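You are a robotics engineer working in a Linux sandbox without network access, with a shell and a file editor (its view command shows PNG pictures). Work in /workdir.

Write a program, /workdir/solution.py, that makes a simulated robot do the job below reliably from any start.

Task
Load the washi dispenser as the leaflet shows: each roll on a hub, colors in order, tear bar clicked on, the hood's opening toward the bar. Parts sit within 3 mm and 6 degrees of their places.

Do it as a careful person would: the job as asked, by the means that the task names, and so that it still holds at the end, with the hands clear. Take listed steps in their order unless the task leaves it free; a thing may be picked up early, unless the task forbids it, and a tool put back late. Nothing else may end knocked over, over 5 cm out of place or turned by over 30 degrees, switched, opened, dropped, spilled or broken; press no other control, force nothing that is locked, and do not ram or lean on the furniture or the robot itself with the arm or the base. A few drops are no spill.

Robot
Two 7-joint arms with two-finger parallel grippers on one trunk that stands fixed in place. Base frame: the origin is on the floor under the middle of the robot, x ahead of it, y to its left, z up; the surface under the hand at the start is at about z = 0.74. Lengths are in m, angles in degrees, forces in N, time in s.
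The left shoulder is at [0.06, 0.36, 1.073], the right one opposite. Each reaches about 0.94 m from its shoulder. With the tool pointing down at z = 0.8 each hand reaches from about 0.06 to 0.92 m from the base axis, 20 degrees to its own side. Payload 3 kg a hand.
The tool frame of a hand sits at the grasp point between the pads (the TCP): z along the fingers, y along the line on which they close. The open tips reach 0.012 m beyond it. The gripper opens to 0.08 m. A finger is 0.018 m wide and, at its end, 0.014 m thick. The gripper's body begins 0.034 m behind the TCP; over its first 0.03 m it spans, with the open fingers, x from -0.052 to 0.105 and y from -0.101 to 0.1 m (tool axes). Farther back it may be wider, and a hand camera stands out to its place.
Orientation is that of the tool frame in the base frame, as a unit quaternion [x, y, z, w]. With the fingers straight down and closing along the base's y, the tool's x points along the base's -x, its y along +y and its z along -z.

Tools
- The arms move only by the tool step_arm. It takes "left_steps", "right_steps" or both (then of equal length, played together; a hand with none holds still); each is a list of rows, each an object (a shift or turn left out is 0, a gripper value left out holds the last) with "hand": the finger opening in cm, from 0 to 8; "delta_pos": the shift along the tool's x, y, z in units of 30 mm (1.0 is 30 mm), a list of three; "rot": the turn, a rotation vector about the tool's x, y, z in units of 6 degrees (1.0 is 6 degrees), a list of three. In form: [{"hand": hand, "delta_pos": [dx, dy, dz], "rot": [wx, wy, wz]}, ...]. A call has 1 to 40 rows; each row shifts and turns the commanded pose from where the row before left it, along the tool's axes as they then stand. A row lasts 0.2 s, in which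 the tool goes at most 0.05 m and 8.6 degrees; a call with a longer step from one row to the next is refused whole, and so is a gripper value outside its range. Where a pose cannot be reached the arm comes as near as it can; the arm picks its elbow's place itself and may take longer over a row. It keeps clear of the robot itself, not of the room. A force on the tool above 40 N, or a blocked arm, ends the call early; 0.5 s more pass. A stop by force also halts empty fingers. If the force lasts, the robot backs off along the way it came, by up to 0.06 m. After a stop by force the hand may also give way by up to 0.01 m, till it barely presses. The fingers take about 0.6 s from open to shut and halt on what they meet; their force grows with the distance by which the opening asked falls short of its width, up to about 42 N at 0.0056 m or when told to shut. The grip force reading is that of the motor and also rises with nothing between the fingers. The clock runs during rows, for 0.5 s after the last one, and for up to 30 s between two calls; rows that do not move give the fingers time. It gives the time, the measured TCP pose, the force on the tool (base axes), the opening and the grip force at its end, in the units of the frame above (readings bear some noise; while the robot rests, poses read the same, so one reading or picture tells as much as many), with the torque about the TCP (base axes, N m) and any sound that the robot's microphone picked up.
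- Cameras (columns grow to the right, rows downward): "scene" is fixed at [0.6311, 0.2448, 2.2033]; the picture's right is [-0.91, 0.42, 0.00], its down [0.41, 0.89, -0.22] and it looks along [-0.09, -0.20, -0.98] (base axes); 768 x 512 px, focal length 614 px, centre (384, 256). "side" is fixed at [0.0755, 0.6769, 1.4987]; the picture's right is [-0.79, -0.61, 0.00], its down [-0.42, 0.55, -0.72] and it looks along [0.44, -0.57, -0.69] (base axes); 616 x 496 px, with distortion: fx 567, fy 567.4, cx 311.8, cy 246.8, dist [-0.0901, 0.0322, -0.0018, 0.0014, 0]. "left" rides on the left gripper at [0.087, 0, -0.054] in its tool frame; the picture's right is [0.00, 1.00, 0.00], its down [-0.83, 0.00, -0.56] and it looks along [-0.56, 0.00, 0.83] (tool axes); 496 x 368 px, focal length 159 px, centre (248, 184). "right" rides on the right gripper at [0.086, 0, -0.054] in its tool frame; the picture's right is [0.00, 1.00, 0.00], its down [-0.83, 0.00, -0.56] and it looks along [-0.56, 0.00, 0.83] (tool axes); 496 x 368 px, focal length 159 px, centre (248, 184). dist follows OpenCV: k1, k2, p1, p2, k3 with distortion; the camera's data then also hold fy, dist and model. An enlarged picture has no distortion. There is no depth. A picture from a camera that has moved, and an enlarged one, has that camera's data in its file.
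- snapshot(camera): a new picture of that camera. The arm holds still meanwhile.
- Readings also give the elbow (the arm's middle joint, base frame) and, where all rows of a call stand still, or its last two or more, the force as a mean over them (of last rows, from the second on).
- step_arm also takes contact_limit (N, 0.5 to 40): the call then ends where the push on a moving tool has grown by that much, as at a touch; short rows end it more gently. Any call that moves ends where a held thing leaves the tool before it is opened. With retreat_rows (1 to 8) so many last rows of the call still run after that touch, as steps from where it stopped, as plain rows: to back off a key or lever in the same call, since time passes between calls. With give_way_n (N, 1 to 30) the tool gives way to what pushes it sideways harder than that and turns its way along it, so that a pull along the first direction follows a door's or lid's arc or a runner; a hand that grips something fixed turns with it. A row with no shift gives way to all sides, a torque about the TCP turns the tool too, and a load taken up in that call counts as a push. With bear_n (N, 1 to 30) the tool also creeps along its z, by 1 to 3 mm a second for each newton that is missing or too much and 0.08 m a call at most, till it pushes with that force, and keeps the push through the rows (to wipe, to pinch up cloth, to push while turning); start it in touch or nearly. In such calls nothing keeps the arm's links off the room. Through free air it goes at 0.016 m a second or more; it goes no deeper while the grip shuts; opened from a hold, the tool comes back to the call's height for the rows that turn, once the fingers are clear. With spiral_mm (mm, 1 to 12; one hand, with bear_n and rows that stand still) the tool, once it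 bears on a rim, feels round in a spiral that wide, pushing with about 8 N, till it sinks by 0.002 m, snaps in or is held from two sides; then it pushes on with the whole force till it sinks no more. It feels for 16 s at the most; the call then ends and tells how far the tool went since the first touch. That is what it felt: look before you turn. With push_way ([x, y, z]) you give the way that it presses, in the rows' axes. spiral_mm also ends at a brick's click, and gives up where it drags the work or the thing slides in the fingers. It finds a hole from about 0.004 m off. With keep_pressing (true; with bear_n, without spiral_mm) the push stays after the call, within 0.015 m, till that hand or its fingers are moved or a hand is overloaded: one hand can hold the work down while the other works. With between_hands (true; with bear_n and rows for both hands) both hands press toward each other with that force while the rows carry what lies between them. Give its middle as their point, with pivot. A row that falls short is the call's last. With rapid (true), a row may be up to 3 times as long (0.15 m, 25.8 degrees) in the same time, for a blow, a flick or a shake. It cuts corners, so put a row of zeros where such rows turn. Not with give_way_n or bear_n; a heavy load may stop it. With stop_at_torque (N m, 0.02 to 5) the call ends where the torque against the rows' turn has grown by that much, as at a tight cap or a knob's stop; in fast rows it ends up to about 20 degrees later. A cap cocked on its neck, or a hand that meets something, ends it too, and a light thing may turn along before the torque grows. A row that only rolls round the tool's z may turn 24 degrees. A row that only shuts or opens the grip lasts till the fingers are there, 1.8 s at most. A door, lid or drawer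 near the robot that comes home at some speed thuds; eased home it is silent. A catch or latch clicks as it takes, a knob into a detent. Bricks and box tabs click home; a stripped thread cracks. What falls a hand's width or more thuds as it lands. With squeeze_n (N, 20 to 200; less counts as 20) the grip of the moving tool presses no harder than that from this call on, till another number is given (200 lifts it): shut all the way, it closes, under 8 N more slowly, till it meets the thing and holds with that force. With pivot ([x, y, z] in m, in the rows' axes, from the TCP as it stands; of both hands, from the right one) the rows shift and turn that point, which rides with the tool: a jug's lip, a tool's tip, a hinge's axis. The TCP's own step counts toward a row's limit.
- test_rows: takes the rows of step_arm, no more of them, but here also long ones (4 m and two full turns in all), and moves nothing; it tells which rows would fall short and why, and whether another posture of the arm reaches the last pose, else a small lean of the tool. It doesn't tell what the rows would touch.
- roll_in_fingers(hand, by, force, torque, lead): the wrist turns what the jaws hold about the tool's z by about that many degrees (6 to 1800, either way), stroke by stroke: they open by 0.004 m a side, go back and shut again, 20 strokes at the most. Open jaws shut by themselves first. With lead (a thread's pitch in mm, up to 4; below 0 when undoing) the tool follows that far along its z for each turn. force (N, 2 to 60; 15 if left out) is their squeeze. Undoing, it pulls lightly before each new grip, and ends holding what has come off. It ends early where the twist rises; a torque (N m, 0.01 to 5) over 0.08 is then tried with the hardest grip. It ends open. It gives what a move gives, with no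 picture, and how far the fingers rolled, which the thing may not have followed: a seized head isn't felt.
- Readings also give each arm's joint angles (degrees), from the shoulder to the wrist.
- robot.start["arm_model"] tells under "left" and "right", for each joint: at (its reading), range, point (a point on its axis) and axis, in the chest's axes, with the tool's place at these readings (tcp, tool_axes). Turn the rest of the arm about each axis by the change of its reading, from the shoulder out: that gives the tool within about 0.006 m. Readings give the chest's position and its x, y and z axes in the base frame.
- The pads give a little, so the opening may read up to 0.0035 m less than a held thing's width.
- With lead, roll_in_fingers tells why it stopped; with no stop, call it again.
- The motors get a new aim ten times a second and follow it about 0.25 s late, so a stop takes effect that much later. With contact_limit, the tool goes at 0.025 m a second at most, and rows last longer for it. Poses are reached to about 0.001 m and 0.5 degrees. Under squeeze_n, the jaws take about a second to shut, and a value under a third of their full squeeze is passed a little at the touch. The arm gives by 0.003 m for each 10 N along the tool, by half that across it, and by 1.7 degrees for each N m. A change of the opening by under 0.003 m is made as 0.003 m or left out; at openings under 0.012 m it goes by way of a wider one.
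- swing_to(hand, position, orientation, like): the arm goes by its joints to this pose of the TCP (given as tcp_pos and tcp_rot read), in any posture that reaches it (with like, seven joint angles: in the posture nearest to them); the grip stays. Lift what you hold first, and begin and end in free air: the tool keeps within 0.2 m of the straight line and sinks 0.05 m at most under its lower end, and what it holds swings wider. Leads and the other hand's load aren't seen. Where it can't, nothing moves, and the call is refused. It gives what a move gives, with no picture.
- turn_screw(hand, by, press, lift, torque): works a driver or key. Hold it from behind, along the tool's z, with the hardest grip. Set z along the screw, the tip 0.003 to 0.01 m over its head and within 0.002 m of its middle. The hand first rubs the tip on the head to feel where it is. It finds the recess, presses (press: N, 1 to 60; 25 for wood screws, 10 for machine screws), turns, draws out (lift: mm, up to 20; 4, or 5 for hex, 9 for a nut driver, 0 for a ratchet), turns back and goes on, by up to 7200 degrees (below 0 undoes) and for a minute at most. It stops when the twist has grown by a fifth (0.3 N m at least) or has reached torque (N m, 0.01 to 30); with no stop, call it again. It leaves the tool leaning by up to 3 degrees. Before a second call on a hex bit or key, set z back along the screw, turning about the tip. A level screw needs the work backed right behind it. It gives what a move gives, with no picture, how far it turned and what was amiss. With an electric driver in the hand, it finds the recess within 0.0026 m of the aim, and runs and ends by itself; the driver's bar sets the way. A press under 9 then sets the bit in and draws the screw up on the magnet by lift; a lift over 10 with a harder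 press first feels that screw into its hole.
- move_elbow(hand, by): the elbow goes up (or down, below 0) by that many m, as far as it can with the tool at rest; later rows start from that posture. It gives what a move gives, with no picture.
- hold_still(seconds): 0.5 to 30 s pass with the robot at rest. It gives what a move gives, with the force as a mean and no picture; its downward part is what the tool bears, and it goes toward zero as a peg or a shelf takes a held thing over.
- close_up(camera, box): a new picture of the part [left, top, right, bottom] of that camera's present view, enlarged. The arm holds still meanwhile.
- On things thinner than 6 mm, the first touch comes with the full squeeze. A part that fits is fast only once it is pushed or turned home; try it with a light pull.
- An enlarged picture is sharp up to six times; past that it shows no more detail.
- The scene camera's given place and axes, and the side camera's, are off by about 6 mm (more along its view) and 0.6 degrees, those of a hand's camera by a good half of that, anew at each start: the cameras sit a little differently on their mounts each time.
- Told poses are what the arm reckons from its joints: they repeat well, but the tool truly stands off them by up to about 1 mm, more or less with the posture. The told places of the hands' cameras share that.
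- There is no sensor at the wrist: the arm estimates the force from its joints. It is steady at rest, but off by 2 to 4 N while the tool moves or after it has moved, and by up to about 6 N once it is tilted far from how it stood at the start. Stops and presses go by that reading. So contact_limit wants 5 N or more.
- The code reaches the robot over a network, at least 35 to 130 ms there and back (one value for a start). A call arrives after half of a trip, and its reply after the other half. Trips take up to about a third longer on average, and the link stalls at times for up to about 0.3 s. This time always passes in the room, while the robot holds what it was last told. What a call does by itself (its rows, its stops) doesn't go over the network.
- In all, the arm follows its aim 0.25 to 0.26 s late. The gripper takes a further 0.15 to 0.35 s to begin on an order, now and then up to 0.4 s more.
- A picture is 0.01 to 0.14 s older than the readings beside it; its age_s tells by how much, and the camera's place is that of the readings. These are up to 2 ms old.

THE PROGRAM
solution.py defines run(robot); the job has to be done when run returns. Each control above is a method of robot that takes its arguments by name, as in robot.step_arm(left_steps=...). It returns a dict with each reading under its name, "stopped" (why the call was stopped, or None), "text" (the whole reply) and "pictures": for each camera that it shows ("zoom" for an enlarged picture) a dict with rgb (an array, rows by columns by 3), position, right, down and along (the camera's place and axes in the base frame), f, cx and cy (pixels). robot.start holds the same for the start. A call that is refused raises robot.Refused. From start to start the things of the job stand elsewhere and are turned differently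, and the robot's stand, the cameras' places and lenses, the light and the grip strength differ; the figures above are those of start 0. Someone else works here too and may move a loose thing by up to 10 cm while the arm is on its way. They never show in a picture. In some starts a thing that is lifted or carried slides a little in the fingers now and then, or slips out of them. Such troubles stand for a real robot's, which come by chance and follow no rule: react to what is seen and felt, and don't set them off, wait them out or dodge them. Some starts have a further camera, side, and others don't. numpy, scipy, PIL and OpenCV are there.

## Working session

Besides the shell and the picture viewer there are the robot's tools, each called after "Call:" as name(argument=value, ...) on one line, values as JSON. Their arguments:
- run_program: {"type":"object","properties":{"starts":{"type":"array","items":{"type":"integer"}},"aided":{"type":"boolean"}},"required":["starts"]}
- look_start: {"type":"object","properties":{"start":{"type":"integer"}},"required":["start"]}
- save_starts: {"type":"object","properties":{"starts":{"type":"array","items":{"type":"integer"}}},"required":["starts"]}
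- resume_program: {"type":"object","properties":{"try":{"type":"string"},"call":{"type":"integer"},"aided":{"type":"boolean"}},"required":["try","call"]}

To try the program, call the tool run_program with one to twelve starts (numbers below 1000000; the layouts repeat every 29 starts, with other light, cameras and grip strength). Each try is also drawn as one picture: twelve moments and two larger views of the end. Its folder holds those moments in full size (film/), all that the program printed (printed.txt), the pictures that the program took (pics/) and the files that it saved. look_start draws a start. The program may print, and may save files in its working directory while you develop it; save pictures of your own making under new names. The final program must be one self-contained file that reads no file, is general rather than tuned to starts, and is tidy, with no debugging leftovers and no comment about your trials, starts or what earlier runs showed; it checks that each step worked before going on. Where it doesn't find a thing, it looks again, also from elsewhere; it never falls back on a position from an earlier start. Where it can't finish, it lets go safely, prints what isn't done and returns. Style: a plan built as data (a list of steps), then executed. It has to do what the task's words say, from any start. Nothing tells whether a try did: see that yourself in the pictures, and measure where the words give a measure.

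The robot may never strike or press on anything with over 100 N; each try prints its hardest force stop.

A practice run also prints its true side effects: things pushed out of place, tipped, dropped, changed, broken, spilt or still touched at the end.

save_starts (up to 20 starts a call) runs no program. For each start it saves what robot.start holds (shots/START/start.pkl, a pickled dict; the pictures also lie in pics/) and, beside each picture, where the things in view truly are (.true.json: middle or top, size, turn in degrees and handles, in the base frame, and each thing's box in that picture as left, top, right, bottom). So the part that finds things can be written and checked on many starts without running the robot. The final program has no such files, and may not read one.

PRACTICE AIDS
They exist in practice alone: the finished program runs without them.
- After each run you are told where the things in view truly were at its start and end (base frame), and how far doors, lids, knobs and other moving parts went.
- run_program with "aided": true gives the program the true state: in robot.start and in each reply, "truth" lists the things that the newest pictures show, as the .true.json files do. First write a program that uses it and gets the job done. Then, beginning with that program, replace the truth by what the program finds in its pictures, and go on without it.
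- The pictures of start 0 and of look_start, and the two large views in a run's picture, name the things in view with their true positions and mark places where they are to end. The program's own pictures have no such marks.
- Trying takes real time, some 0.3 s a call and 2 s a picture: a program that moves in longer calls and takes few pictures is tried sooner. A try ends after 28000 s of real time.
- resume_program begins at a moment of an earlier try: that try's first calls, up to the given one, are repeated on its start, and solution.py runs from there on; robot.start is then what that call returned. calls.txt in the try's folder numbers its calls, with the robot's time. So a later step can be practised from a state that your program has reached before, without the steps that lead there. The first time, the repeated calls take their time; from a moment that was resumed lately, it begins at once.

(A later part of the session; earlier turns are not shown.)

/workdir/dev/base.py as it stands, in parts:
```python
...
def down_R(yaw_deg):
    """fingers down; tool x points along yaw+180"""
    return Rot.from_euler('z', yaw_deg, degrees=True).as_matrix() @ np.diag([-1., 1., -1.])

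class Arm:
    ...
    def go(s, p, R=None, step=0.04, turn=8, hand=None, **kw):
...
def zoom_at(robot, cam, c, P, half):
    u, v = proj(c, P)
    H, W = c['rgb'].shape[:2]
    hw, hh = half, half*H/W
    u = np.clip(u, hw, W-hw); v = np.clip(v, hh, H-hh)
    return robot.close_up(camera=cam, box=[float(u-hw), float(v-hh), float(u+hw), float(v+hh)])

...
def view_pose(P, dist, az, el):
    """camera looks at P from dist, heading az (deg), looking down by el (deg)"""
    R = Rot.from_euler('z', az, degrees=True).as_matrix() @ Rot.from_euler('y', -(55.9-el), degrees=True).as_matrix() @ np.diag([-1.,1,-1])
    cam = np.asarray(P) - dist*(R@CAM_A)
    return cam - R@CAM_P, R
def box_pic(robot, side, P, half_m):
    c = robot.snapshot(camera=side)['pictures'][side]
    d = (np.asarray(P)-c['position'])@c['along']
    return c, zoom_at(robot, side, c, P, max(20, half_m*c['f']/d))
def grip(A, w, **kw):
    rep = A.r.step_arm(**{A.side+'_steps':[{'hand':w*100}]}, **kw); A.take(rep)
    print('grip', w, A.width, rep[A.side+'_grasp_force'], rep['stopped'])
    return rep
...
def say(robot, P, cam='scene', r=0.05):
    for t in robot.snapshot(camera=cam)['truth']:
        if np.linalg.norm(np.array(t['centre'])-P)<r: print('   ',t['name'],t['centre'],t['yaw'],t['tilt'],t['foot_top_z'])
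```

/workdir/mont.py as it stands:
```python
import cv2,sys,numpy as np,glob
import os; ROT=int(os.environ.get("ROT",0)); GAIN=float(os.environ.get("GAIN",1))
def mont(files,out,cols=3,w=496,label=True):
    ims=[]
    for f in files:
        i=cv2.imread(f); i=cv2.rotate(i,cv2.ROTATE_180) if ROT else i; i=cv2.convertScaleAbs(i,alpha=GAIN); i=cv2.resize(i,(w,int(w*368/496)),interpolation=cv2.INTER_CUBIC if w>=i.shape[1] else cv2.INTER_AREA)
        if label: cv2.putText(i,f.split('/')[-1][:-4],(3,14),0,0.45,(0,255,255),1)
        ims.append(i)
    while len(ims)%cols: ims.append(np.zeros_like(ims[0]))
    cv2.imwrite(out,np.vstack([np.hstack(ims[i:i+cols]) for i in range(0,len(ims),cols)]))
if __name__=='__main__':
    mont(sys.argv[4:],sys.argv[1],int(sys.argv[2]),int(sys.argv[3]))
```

View /tmp/m2.png

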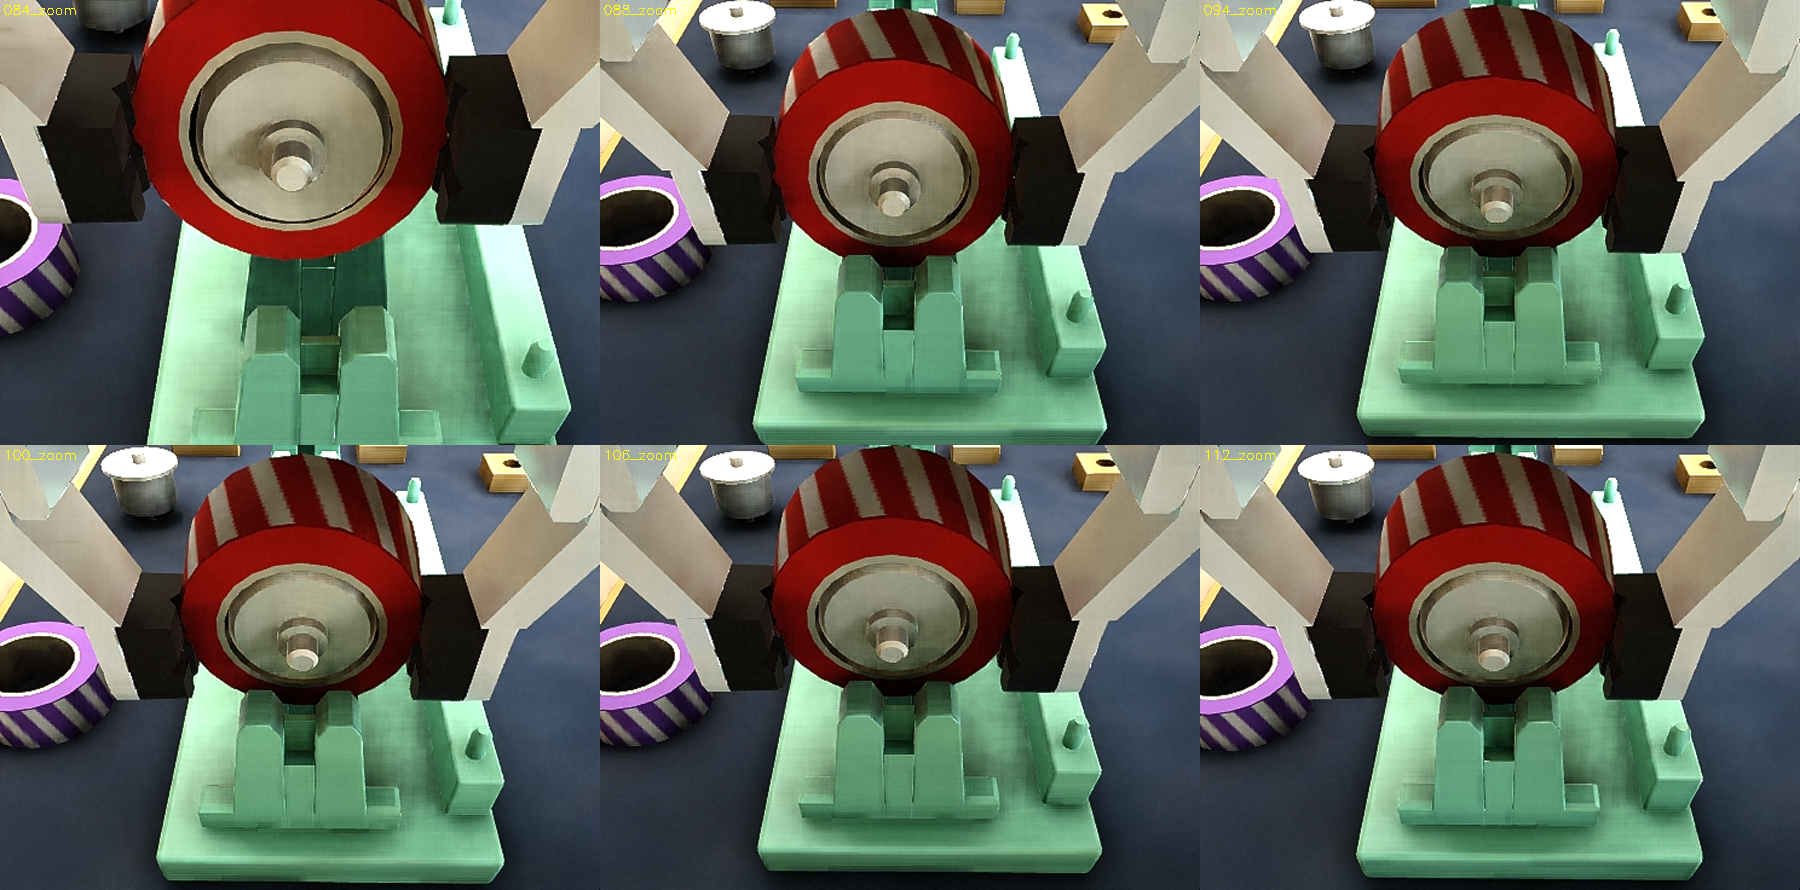

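```bash
cd /workdir; sed -n '/^def run/,$p' runs/008_start4/solution.py; head -30 runs/008_start4/printed.txt | cut -c1-400; cat runs/010_start4/pics/084_zoom.json runs/010_start4/pics/087_left.json
```

```text
def run(robot):
    L, G = Arm(robot,'left'), Arm(robot,'right')
    L.go([0.55,0.3,1.0],down_R(0))
    roll=np.array([0.4705,-0.0945,0.757])
    grip(G,0.06)
    G.go([roll[0],roll[1],0.765+0.005],step=0.01)
    grip(G,0,squeeze_n=20)
    G.go([roll[0],roll[1],0.86])
    say(robot,G.p,'right')
    box_pic(robot,'right',G.p,0.04)
    G.go([0.5,-0.05,0.93],down_R(90))
    RG = Rot.from_euler('x', 45, degrees=True).as_matrix()@down_R(90)
    G.go([0.5,0,0.93],RG)
    c = G.p + RG[:,2]*0.013
    RT = Rot.from_euler('x', -45, degrees=True).as_matrix()@down_R(-90)
    tcp = c - RT[:,2]*0.003 + RT[:,0]*0.010
    L.go([0.5,0.2,1.05],down_R(-90),hand=0.062)
    L.go(tcp - RT[:,2]*0.07, RT)
    print(L.rep['text'])
    say(robot,c,'left')
    box_pic(robot,'left',c,0.04)
    rep=L.go(tcp, RT, step=0.01, contact_limit=8)
    print((L.mp-tcp)@RT, L.force, rep['right_ft_force'])
    box_pic(robot,'left',c,0.04)
    box_pic(robot,'right',c,0.04)
    box_pic(robot,'scene',c,0.2)
    box_pic(robot,'side',c,0.2)
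    if rep['stopped']: return
    rep=grip(L,0,squeeze_n=20); print(L.force, rep['right_ft_force'])
    say(robot,c,'left')
    if L.width<0.04: return
    grip(G,0.06)
    say(robot,c,'left')
    rep=G.go(G.p-RG[:,2]*0.08,step=0.02)
    say(robot,c,'left')
    box_pic(robot,'left',c,0.04)
    box_pic(robot,'right',c,0.04)
    G.go([0.5,-0.3,1.0],down_R(30))
    b=np.array([0.568,-0.021,0.749])
    L.go([b[0]+0.012,b[1]+0.061+0.01,0.83],down_R(-90))
    say(robot,L.p,'left')
    box_pic(robot,'left',L.p-[0,0,0.02],0.05)
grip 0.06 0.0601 0.0 None
grip 0 0.0448 21.0 None
    wide washi roll [0.471, -0.096, 0.848] -38.0 0 [0.84, 0.856]
    tape hub [0.47, -0.096, 0.847] 93.0 0 [0.833, 0.862]
time_s: 39.8
left_tcp_pos: [0.5006, 0.0676, 0.9658]
left_tcp_rot: [0.653, 0.653, -0.271, 0.272]
left_ft_force: [0.2, -1.4, 0.6]
left_torque: [-0.18, 0.01, -0.01]
left_width: 0.062
left_grasp_force: 0.1
left_joint angles: [29.3, 2.5, -3.3, 137.6, 71.5, 42.2, -120.9]
left_elbow: [0.1459, 0.3169, 1.3851]
right_tcp_pos: [0.5008, 0.0002, 0.9293]
right_tcp_rot: [-0.652, 0.655, 0.27, 0.27]
right_ft_force: [0.6, -0.5, -0.5]
right_torque: [0.0, 0.1, 0.19]
right_width: 0.0448
right_grasp_force: 20.0
right_joint angles: [-11.8, 16.7, 47.9, 132.2, 69.2, 26.3, -118.8]
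right_elbow: [0.213, -0.329, 1.3599]
left joints allow a turn about the tool's z of: [80.0, -240.0]
chest position: [-0.0002, -0.0, 1.0729]
chest axes: [[1.0, 0.0, 0.0001], [0.0, 1.0, 0.0], [-0.0001, 0.0, 1.0]]
    wide washi roll [0.501, 0.008, 0.92] 41.0 45 [0.892, 0.949]
    tape hub [0.501, 0.008, 0.919] -178.0 45 [0.896, 0.943]
[ 9.70919882e-04  2.15587522e-19 -1.81980515e-04] [ 1.9 -1.7 -0.1] [0.7, -0.4, -0.7]
grip 0 0.0445 20.8 None
[ 2.4 -1.3  1.3] [0.9, -0.8, -0.1]
    wide washi roll [0.501, 0.008, 0.92] 41.0 45 [0.892, 0.949]
{"position": [0.5805, 0.1368, 0.8841], "right": [1.0, 0.002, -0.0014], "down": [0.0024, -0.8263, 0.5631], "along": [0.0, -0.5631, -0.8263], "f": 544.6, "cx": 251.4, "cy": 35.3, "age_s": 0.093}{"position": [0.5763, 0.1399, 0.8705], "right": [1.0, 0.0028, -0.0003], "down": [0.0025, -0.8237, 0.567], "along": [0.0013, -0.567, -0.8237], "f": 158.8, "cx": 248.0, "cy": 184.0, "age_s": 0.115}
```

```bash
cd /workdir; cat dev/base.py > solution.py; cat >> solution.py <<'E'
import pickle
def run(robot):
    L = Arm(robot,'left')
    grip(L,0,squeeze_n=200)
    R=down_R(-90)
    log=[]
    def tr():
        T=robot.snapshot(camera='left')['truth']
        print('     ',[(t['name'][-4:],t['centre'],t['tilt']) for t in T if np.linalg.norm(np.array(t['centre'])-L.mp)<0.09 and 'board' not in t['name']])
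    y0=0.0526
    for dy,dx in [(0,0),(0.0006,0),(-0.0006,0),(0.0012,0),(-0.0012,0)]:
        p=np.array([0.5755+dx,y0+dy,0.829])
        L.go(p,R); print('hover',L.mp-p, L.force)
        c,z=box_pic(robot,'left',p+[0,-0.01,-0.025],0.07)
        log.append((L.mp,L.mR,z['pictures']['zoom']))
        for zz in (0.815,0.803,0.7915):
            rep=L.go([p[0],p[1],zz],R,step=0.003,contact_limit=10)
            print('dy',dy,'dx',dx,'at',L.mp-[p[0],p[1],0],L.force,bool(rep['stopped']))
            if rep['stopped']: break
        tr()
        c,z=box_pic(robot,'left',L.mp+[0,-0.01,-0.015],0.07)
        log.append((L.mp,L.mR,z['pictures']['zoom']))
        L.go([L.p[0],L.p[1],0.829],R,step=0.005)
    pickle.dump(log,open('log.pkl','wb'))
E
```

```text
(no output)
```

Call:
resume_program(try="008_start4", call=72, aided=true)

```text
start 4: the program ran to its end; ended at 84 s after 47 calls; force stops 0; side effects: wd roll red is still touched; picture: runs/011_start4/film.png
truly, at the start (base frame, m): dispenser base middle [0.568, -0.021, 0.773], turned -90.0 degrees; tape hub middle [0.654, -0.138, 0.763], turned 179.0 degrees; wide washi roll middle [0.471, -0.094, 0.757], turned -37.0 degrees; tape hub middle [0.515, -0.381, 0.763], turned 6.0 degrees; wide washi roll middle [0.393, 0.294, 0.754], turned 172.0 degrees; tape hub middle [0.455, -0.311, 0.763], turned -23.0 degrees; wide washi roll middle [0.566, 0.297, 0.757], turned -59.0 degrees; tape hub middle [0.555, -0.189, 0.763], turned 94.0 degrees; wide washi roll middle [0.472, 0.349, 0.757], turned 82.0 degrees; tape hub middle [0.581, -0.386, 0.763], turned 16.0 degrees; wide washi roll middle [0.666, 0.0, 0.757], turned -144.0 degrees; dispenser hood middle [0.678, 0.312, 0.784], turned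 -79.0 degrees; tear bar middle [0.579, -0.32, 0.762], turned -14.0 degrees; dispenser board middle [0.556, -0.021, 0.749], turned -90.0 degrees; dispenser leaflet middle [0.867, -0.073, 0.873], turned -83.0 degrees; burnisher middle [0.435, -0.69, 0.752], turned -86.0 degrees
truly, at the end (base frame, m): dispenser base middle [0.568, -0.021, 0.773], turned -90.0 degrees; tape hub middle [0.654, -0.138, 0.763], turned 179.0 degrees; wide washi roll middle [0.575, 0.041, 0.824], turned 6.0 degrees; tape hub middle [0.515, -0.381, 0.763], turned 6.0 degrees; wide washi roll middle [0.393, 0.294, 0.754], turned 172.0 degrees; tape hub middle [0.456, -0.311, 0.763], turned -23.0 degrees; wide washi roll middle [0.566, 0.297, 0.757], turned -59.0 degrees; tape hub middle [0.575, 0.039, 0.824], turned 180.0 degrees; wide washi roll middle [0.472, 0.349, 0.757], turned 82.0 degrees; tape hub middle [0.581, -0.386, 0.763], turned 16.0 degrees; wide washi roll middle [0.666, 0.0, 0.757], turned -144.0 degrees; dispenser hood middle [0.678, 0.312, 0.784], turned -79.0 degrees; tear bar middle [0.579, -0.32, 0.762], turned -14.0 degrees; dispenser board middle [0.556, -0.021, 0.749], turned -90.0 degrees; dispenser leaflet middle [0.867, -0.073, 0.873], turned -83.0 degrees
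grip 0 0.0439 41.0 None
hover [-0.0002 -0.0007  0.0004] [ 1.1 -1.2 -0.3]
dy 0 dx 0 at [-6.000e-04  5.000e-04  8.149e-01] [ 0.   0.4 -0.4] False
dy 0 dx 0 at [-3.000e-04  4.000e-04  8.028e-01] [ 0.5  0.6 -0.1] False
dy 0 dx 0 at [5.000e-04 3.000e-04 7.935e-01] [0.2 0.5 5.3] False
      [('base', [0.568, -0.021, 0.773], 0), ('roll', [0.576, 0.042, 0.788], 90), (' hub', [0.576, 0.043, 0.789], 90)]
hover [-0.0002 -0.0004 -0.0005] [ 0.  -1.7 -0.4]
dy 0.0006 dx 0 at [ 0.000e+00 -2.000e-04  8.151e-01] [ 1.4 -0.8  0. ] False
dy 0.0006 dx 0 at [-3.0000000e-04 -6.9388939e-18  8.0300000e-01] [ 0.2 -0.8 -0.2] False
dy 0.0006 dx 0 at [ 1.000e-04 -1.000e-04  7.933e-01] [-0.4  0.1  5. ] False
      [('base', [0.568, -0.021, 0.773], 0), ('roll', [0.576, 0.043, 0.788], 90), (' hub', [0.576, 0.043, 0.789], 90)]
hover [-0.0006 -0.0002  0.0002] [ 1.  -1.7 -0.7]
dy -0.0006 dx 0 at [ 0.00e+00 -1.00e-04  8.18e-01] [-0.8  1.   6. ] False
STOP stopped in row 3 (left hand): the force on the tool changed by as much as was asked; the commanded pose now lies on the row's line, as far along as the tool got
dy -0.0006 dx 0 at [2.000e-04 3.000e-04 8.178e-01] [-0.4  0.6  0.5] True
      [('base', [0.568, -0.021, 0.773], 0), ('roll', [0.576, 0.042, 0.813], 88), (' hub', [0.576, 0.041, 0.813], 85)]
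hover [-0.0008 -0.001  -0.0005] [ 1.7 -1.3 -0.2]
dy 0.0012 dx 0 at [-1.000e-04 -5.000e-04  8.176e-01] [-0.3 -0.6  5.3] False
STOP stopped in row 3 (left hand): the force on the tool changed by as much as was asked; the commanded pose now lies on the row's line, as far along as the tool got
dy 0.0012 dx 0 at [ 1.000e-04 -6.000e-04  8.167e-01] [-0.2  0.9  1.9] True
      [('base', [0.568, -0.021, 0.773], 0), ('roll', [0.576, 0.043, 0.812], 85), (' hub', [0.576, 0.042, 0.812], 81)]
hover [-0.0007 -0.0001 -0.0003] [ 0.3 -0.9  0. ]
STOP stopped in row 5 (left hand): the force on the tool changed by as much as was asked; the commanded pose now lies on the row's line, as far along as the tool got
dy -0.0012 dx 0 at [-4.000e-04  3.000e-04  8.236e-01] [ 0.4 -0.9  0.3] True
      [('base', [0.568, -0.021, 0.773], 0), ('roll', [0.575, 0.041, 0.819], 85), (' hub', [0.575, 0.039, 0.819], 85)]
```

```bash
cd /workdir; cat runs/011_start4/printed.txt | cut -c1-200 | grep -v 'STOP'; ROT=1 GAIN=1.3 python3 mont.py /tmp/m2.png 3 600 $(ls runs/011_start4/pics/*zoom.png | head -7 | tail -6)
```

```text
grip 0 0.0439 41.0 None
hover [-0.0002 -0.0007  0.0004] [ 1.1 -1.2 -0.3]
dy 0 dx 0 at [-6.000e-04  5.000e-04  8.149e-01] [ 0.   0.4 -0.4] False
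dy 0 dx 0 at [-3.000e-04  4.000e-04  8.028e-01] [ 0.5  0.6 -0.1] False
dy 0 dx 0 at [5.000e-04 3.000e-04 7.935e-01] [0.2 0.5 5.3] False
      [('base', [0.568, -0.021, 0.773], 0), ('roll', [0.576, 0.042, 0.788], 90), (' hub', [0.576, 0.043, 0.789], 90)]
hover [-0.0002 -0.0004 -0.0005] [ 0.  -1.7 -0.4]
dy 0.0006 dx 0 at [ 0.000e+00 -2.000e-04  8.151e-01] [ 1.4 -0.8  0. ] False
dy 0.0006 dx 0 at [-3.0000000e-04 -6.9388939e-18  8.0300000e-01] [ 0.2 -0.8 -0.2] False
dy 0.0006 dx 0 at [ 1.000e-04 -1.000e-04  7.933e-01] [-0.4  0.1  5. ] False
      [('base', [0.568, -0.021, 0.773], 0), ('roll', [0.576, 0.043, 0.788], 90), (' hub', [0.576, 0.043, 0.789], 90)]
hover [-0.0006 -0.0002  0.0002] [ 1.  -1.7 -0.7]
dy -0.0006 dx 0 at [ 0.00e+00 -1.00e-04  8.18e-01] [-0.8  1.   6. ] False
dy -0.0006 dx 0 at [2.000e-04 3.000e-04 8.178e-01] [-0.4  0.6  0.5] True
      [('base', [0.568, -0.021, 0.773], 0), ('roll', [0.576, 0.042, 0.813], 88), (' hub', [0.576, 0.041, 0.813], 85)]
hover [-0.0008 -0.001  -0.0005] [ 1.7 -1.3 -0.2]
dy 0.0012 dx 0 at [-1.000e-04 -5.000e-04  8.176e-01] [-0.3 -0.6  5.3] False
dy 0.0012 dx 0 at [ 1.000e-04 -6.000e-04  8.167e-01] [-0.2  0.9  1.9] True
      [('base', [0.568, -0.021, 0.773], 0), ('roll', [0.576, 0.043, 0.812], 85), (' hub', [0.576, 0.042, 0.812], 81)]
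hover [-0.0007 -0.0001 -0.0003] [ 0.3 -0.9  0. ]
dy -0.0012 dx 0 at [-4.000e-04  3.000e-04  8.236e-01] [ 0.4 -0.9  0.3] True
      [('base', [0.568, -0.021, 0.773], 0), ('roll', [0.575, 0.041, 0.819], 85), (' hub', [0.575, 0.039, 0.819], 85)]
```

```bash
cd /workdir; cat dev/base.py > solution.py; cat >> solution.py <<'E'
import pickle
def run(robot):
    L, G = Arm(robot,'left'), Arm(robot,'right')
    log=[]
    def shot(tag,P,half):
        rep=robot.snapshot(camera='left'); c=rep['pictures']['left']
        for Q in P:
            d=(Q-c['position'])@c['along']
            z=zoom_at(robot,'left',c,Q,max(41,half*c['f']/d))['pictures']['zoom']
            log.append((tag,L.mp,L.mR,L.width,z))
    # right hand: bar to the free left-front part of the board
    b=np.array([0.579,-0.32,0.762])
    G.go([b[0],b[1],0.85],down_R(-14),hand=0.03); G.go([b[0],b[1],0.768],step=0.01); grip(G,0,squeeze_n=200)
    G.go([b[0],b[1],0.88]); say(robot,G.p,'right')
    L.go([0.45,0.5,1.1])
    G.go([0.47,0.14,0.88],down_R(90)); G.go([0.47,0.14,0.755],step=0.01,contact_limit=6); print(G.mp); grip(G,0.03); G.go([0.47,0.14,0.9])
    h=np.array([0.555,-0.189,0.7725])
    G.go([h[0],h[1],0.9],down_R(0),hand=0.05); G.go([h[0],h[1],0.780],step=0.01); grip(G,0,squeeze_n=20); G.go([h[0],h[1],0.9])
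    G.go([0.6,0.16,0.9]); G.go([0.6,0.16,0.775],step=0.01,contact_limit=6); print(G.mp); grip(G,0.05); G.go([0.6,0.16,0.9])
    G.go([0.45,-0.6,1.1])
    say(robot,np.array([0.53,0.15,0.76]),r=0.1)
    h=np.array([0.6,0.16,0.763])
    for az,el,dist in [(0,89,0.15),(0,56,0.15),(0,25,0.17),(-60,56,0.15),(-60,22,0.2),(-130,56,0.15),(60,56,0.16),(45,20,0.2)]:
        p,R = view_pose(h,dist,az,el); L.go([L.p[0],L.p[1],0.95]); L.go([p[0],p[1],0.95],R); L.go(p,R)
        shot(('hub',az,el),[h],0.03)
    h=np.array([0.47,0.14,0.755])
    for az,el,dist in [(0,89,0.16),(0,56,0.16),(0,25,0.2),(-60,56,0.17),(-90,40,0.2),(-130,56,0.17),(80,45,0.2)]:
        p,R = view_pose(h,dist,az,el); L.go([L.p[0],L.p[1],0.95]); L.go([p[0],p[1],0.95],R); L.go(p,R)
        shot(('bar',az,el),[h+[0,y,0] for y in (-0.055,0.055)],0.045)
    h=np.array([0.678,0.312,0.784])
    for az,el,dist in [(0,89,0.22),(0,56,0.22),(0,25,0.25),(-60,56,0.24),(-90,35,0.25),(-130,60,0.24),(70,45,0.25)]:
        p,R = view_pose(h,dist,az,el); L.go([L.p[0],L.p[1],0.98]); L.go([p[0],p[1],0.98],R); L.go(p,R)
        shot(('hood',az,el),[h],0.12)
        shot(('hoodp',az,el),[h+[0,y,0] for y in (-0.05,0.05)],0.07)
    h=np.array([0.566,0.297,0.757])
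    for az,el,dist in [(0,89,0.16),(0,56,0.16),(0,25,0.2),(-60,56,0.17),(70,45,0.17)]:
        p,R = view_pose(h,dist,az,el); L.go([L.p[0],L.p[1],0.98]); L.go([p[0],p[1],0.98],R); L.go(p,R)
        shot(('roll',az,el),[h],0.035)
    L.go([L.p[0],L.p[1],0.98])
    pickle.dump(log,open('log.pkl','wb'))
E
```

```text
(no output)
```

Call:
run_program(starts=[4], aided=true)

```text
start 4: the program ran to its end; ended at 162 s after 184 calls; force stops 0; side effects: none; picture: runs/012_start4/film.png
truly, at the start (base frame, m): dispenser base middle [0.568, -0.021, 0.773], turned -90.0 degrees; tape hub middle [0.654, -0.138, 0.763], turned 179.0 degrees; wide washi roll middle [0.471, -0.094, 0.757], turned -37.0 degrees; tape hub middle [0.515, -0.381, 0.763], turned 6.0 degrees; wide washi roll middle [0.393, 0.294, 0.754], turned 172.0 degrees; tape hub middle [0.455, -0.311, 0.763], turned -23.0 degrees; wide washi roll middle [0.566, 0.297, 0.757], turned -59.0 degrees; tape hub middle [0.555, -0.189, 0.763], turned 94.0 degrees; wide washi roll middle [0.472, 0.349, 0.757], turned 82.0 degrees; tape hub middle [0.581, -0.386, 0.763], turned 16.0 degrees; wide washi roll middle [0.666, 0.0, 0.757], turned -144.0 degrees; dispenser hood middle [0.678, 0.312, 0.784], turned -79.0 degrees; tear bar middle [0.579, -0.32, 0.762], turned -14.0 degrees; dispenser board middle [0.556, -0.021, 0.749], turned -90.0 degrees; dispenser leaflet middle [0.867, -0.073, 0.873], turned -83.0 degrees; burnisher middle [0.435, -0.69, 0.752], turned -86.0 degrees
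truly, at the end (base frame, m): dispenser base middle [0.568, -0.021, 0.773], turned -90.0 degrees; tape hub middle [0.654, -0.138, 0.763], turned 179.0 degrees; wide washi roll middle [0.471, -0.094, 0.757], turned -37.0 degrees; tape hub middle [0.515, -0.381, 0.763], turned 6.0 degrees; wide washi roll middle [0.393, 0.294, 0.754], turned 172.0 degrees; tape hub middle [0.455, -0.311, 0.763], turned -23.0 degrees; wide washi roll middle [0.566, 0.297, 0.757], turned -59.0 degrees; tape hub middle [0.601, 0.159, 0.763], turned 94.0 degrees; wide washi roll middle [0.472, 0.349, 0.757], turned 82.0 degrees; tape hub middle [0.581, -0.386, 0.763], turned 16.0 degrees; wide washi roll middle [0.666, 0.0, 0.757], turned -144.0 degrees; dispenser hood middle [0.678, 0.312, 0.784], turned -79.0 degrees; tear bar middle [0.471, 0.138, 0.755], turned 90.0 degrees; dispenser board middle [0.556, -0.021, 0.749], turned -90.0 degrees; dispenser leaflet middle [0.867, -0.073, 0.873], turned -83.0 degrees; burnisher middle [0.435, -0.69, 0.752], turned -86.0 degrees
grip 0 0.011 41.9 None
    tear bar [0.578, -0.321, 0.874] -14.0 4 [0.861, 0.886]
STOP stopped in row 13 (right hand): the force on the tool changed by as much as was asked; the commanded pose now lies on the row's line, as far along as the tool got
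[0.4705 0.1396 0.7673]
grip 0.03 0.03 0.0 None
grip 0 0.0337 18.5 None
STOP stopped in row 13 (right hand): the force on the tool changed by as much as was asked; the commanded pose now lies on the row's line, as far along as the tool got
[0.6002 0.1597 0.7804]
grip 0.05 0.0497 0.1 None
    tape hub [0.601, 0.159, 0.763] 94.0 0 [0.749, 0.778]
    tear bar [0.471, 0.138, 0.755] 90.0 0 [0.749, 0.761]
```

```bash
cd /workdir; cat runs/012_start4/printed.txt | cut -c1-200; ROT=1 GAIN=1.0 python3 mont.py /tmp/m2.png 4 496 $(ls runs/012_start4/pics/*zoom.png | head -16)
```

```text
grip 0 0.011 41.9 None
    tear bar [0.578, -0.321, 0.874] -14.0 4 [0.861, 0.886]
STOP stopped in row 13 (right hand): the force on the tool changed by as much as was asked; the commanded pose now lies on the row's line, as far along as the tool got
[0.4705 0.1396 0.7673]
grip 0.03 0.03 0.0 None
grip 0 0.0337 18.5 None
STOP stopped in row 13 (right hand): the force on the tool changed by as much as was asked; the commanded pose now lies on the row's line, as far along as the tool got
[0.6002 0.1597 0.7804]
grip 0.05 0.0497 0.1 None
    tape hub [0.601, 0.159, 0.763] 94.0 0 [0.749, 0.778]
    tear bar [0.471, 0.138, 0.755] 90.0 0 [0.749, 0.761]
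```

View /tmp/m2.png

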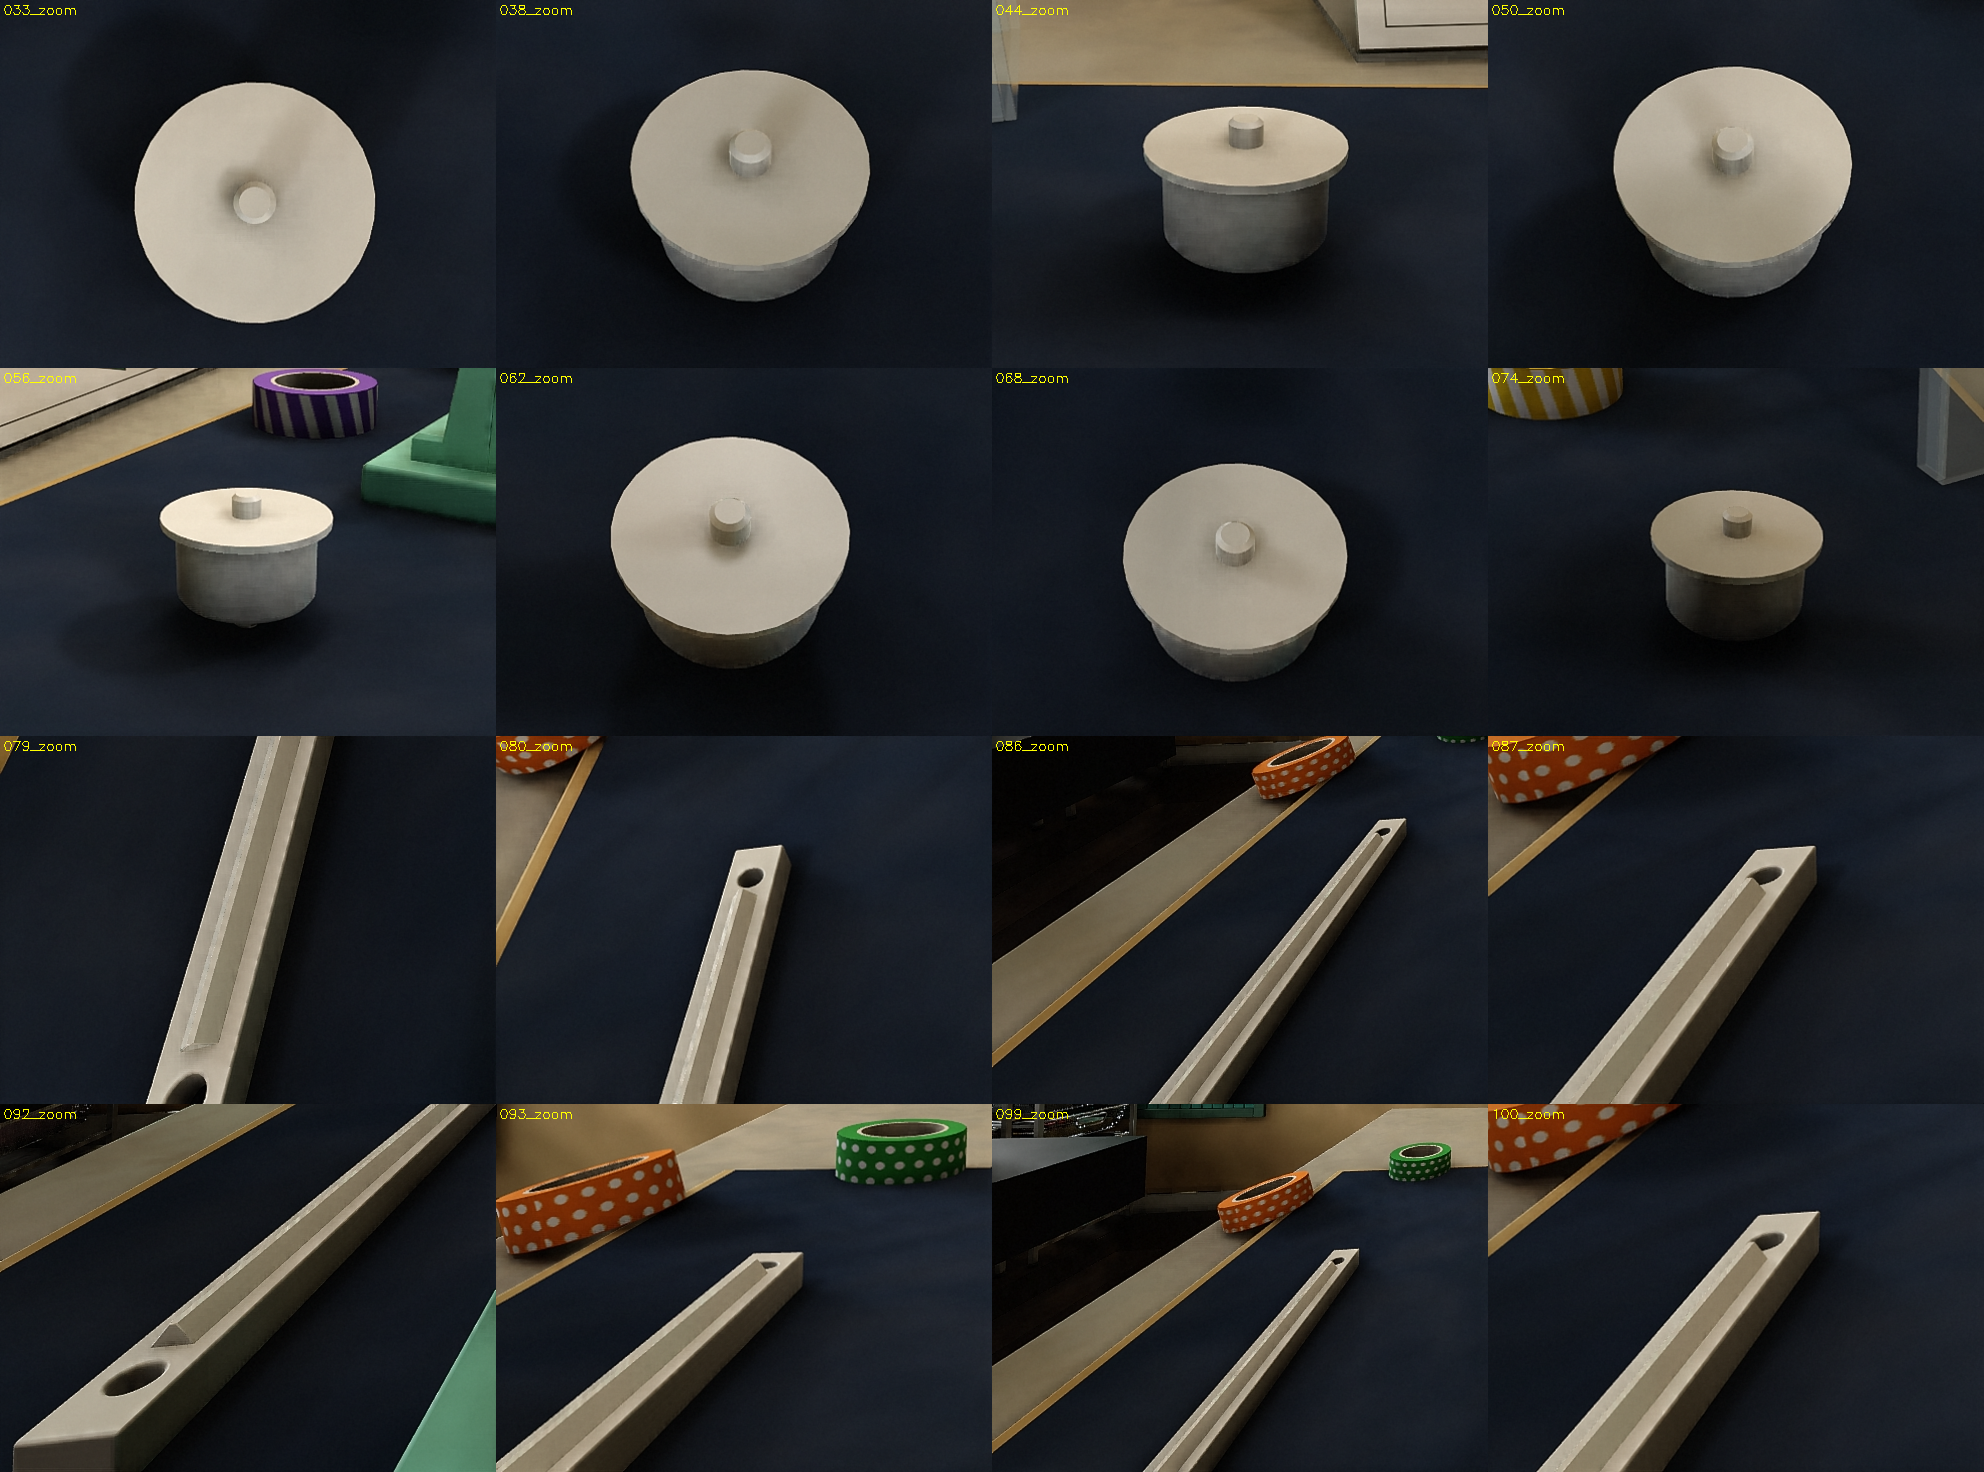

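```bash
cd /workdir; ROT=1 GAIN=1.2 python3 mont.py /tmp/m2.png 4 496 $(ls runs/012_start4/pics/*zoom.png | tail -n +17 | head -24)
```

```text
(no output)
```

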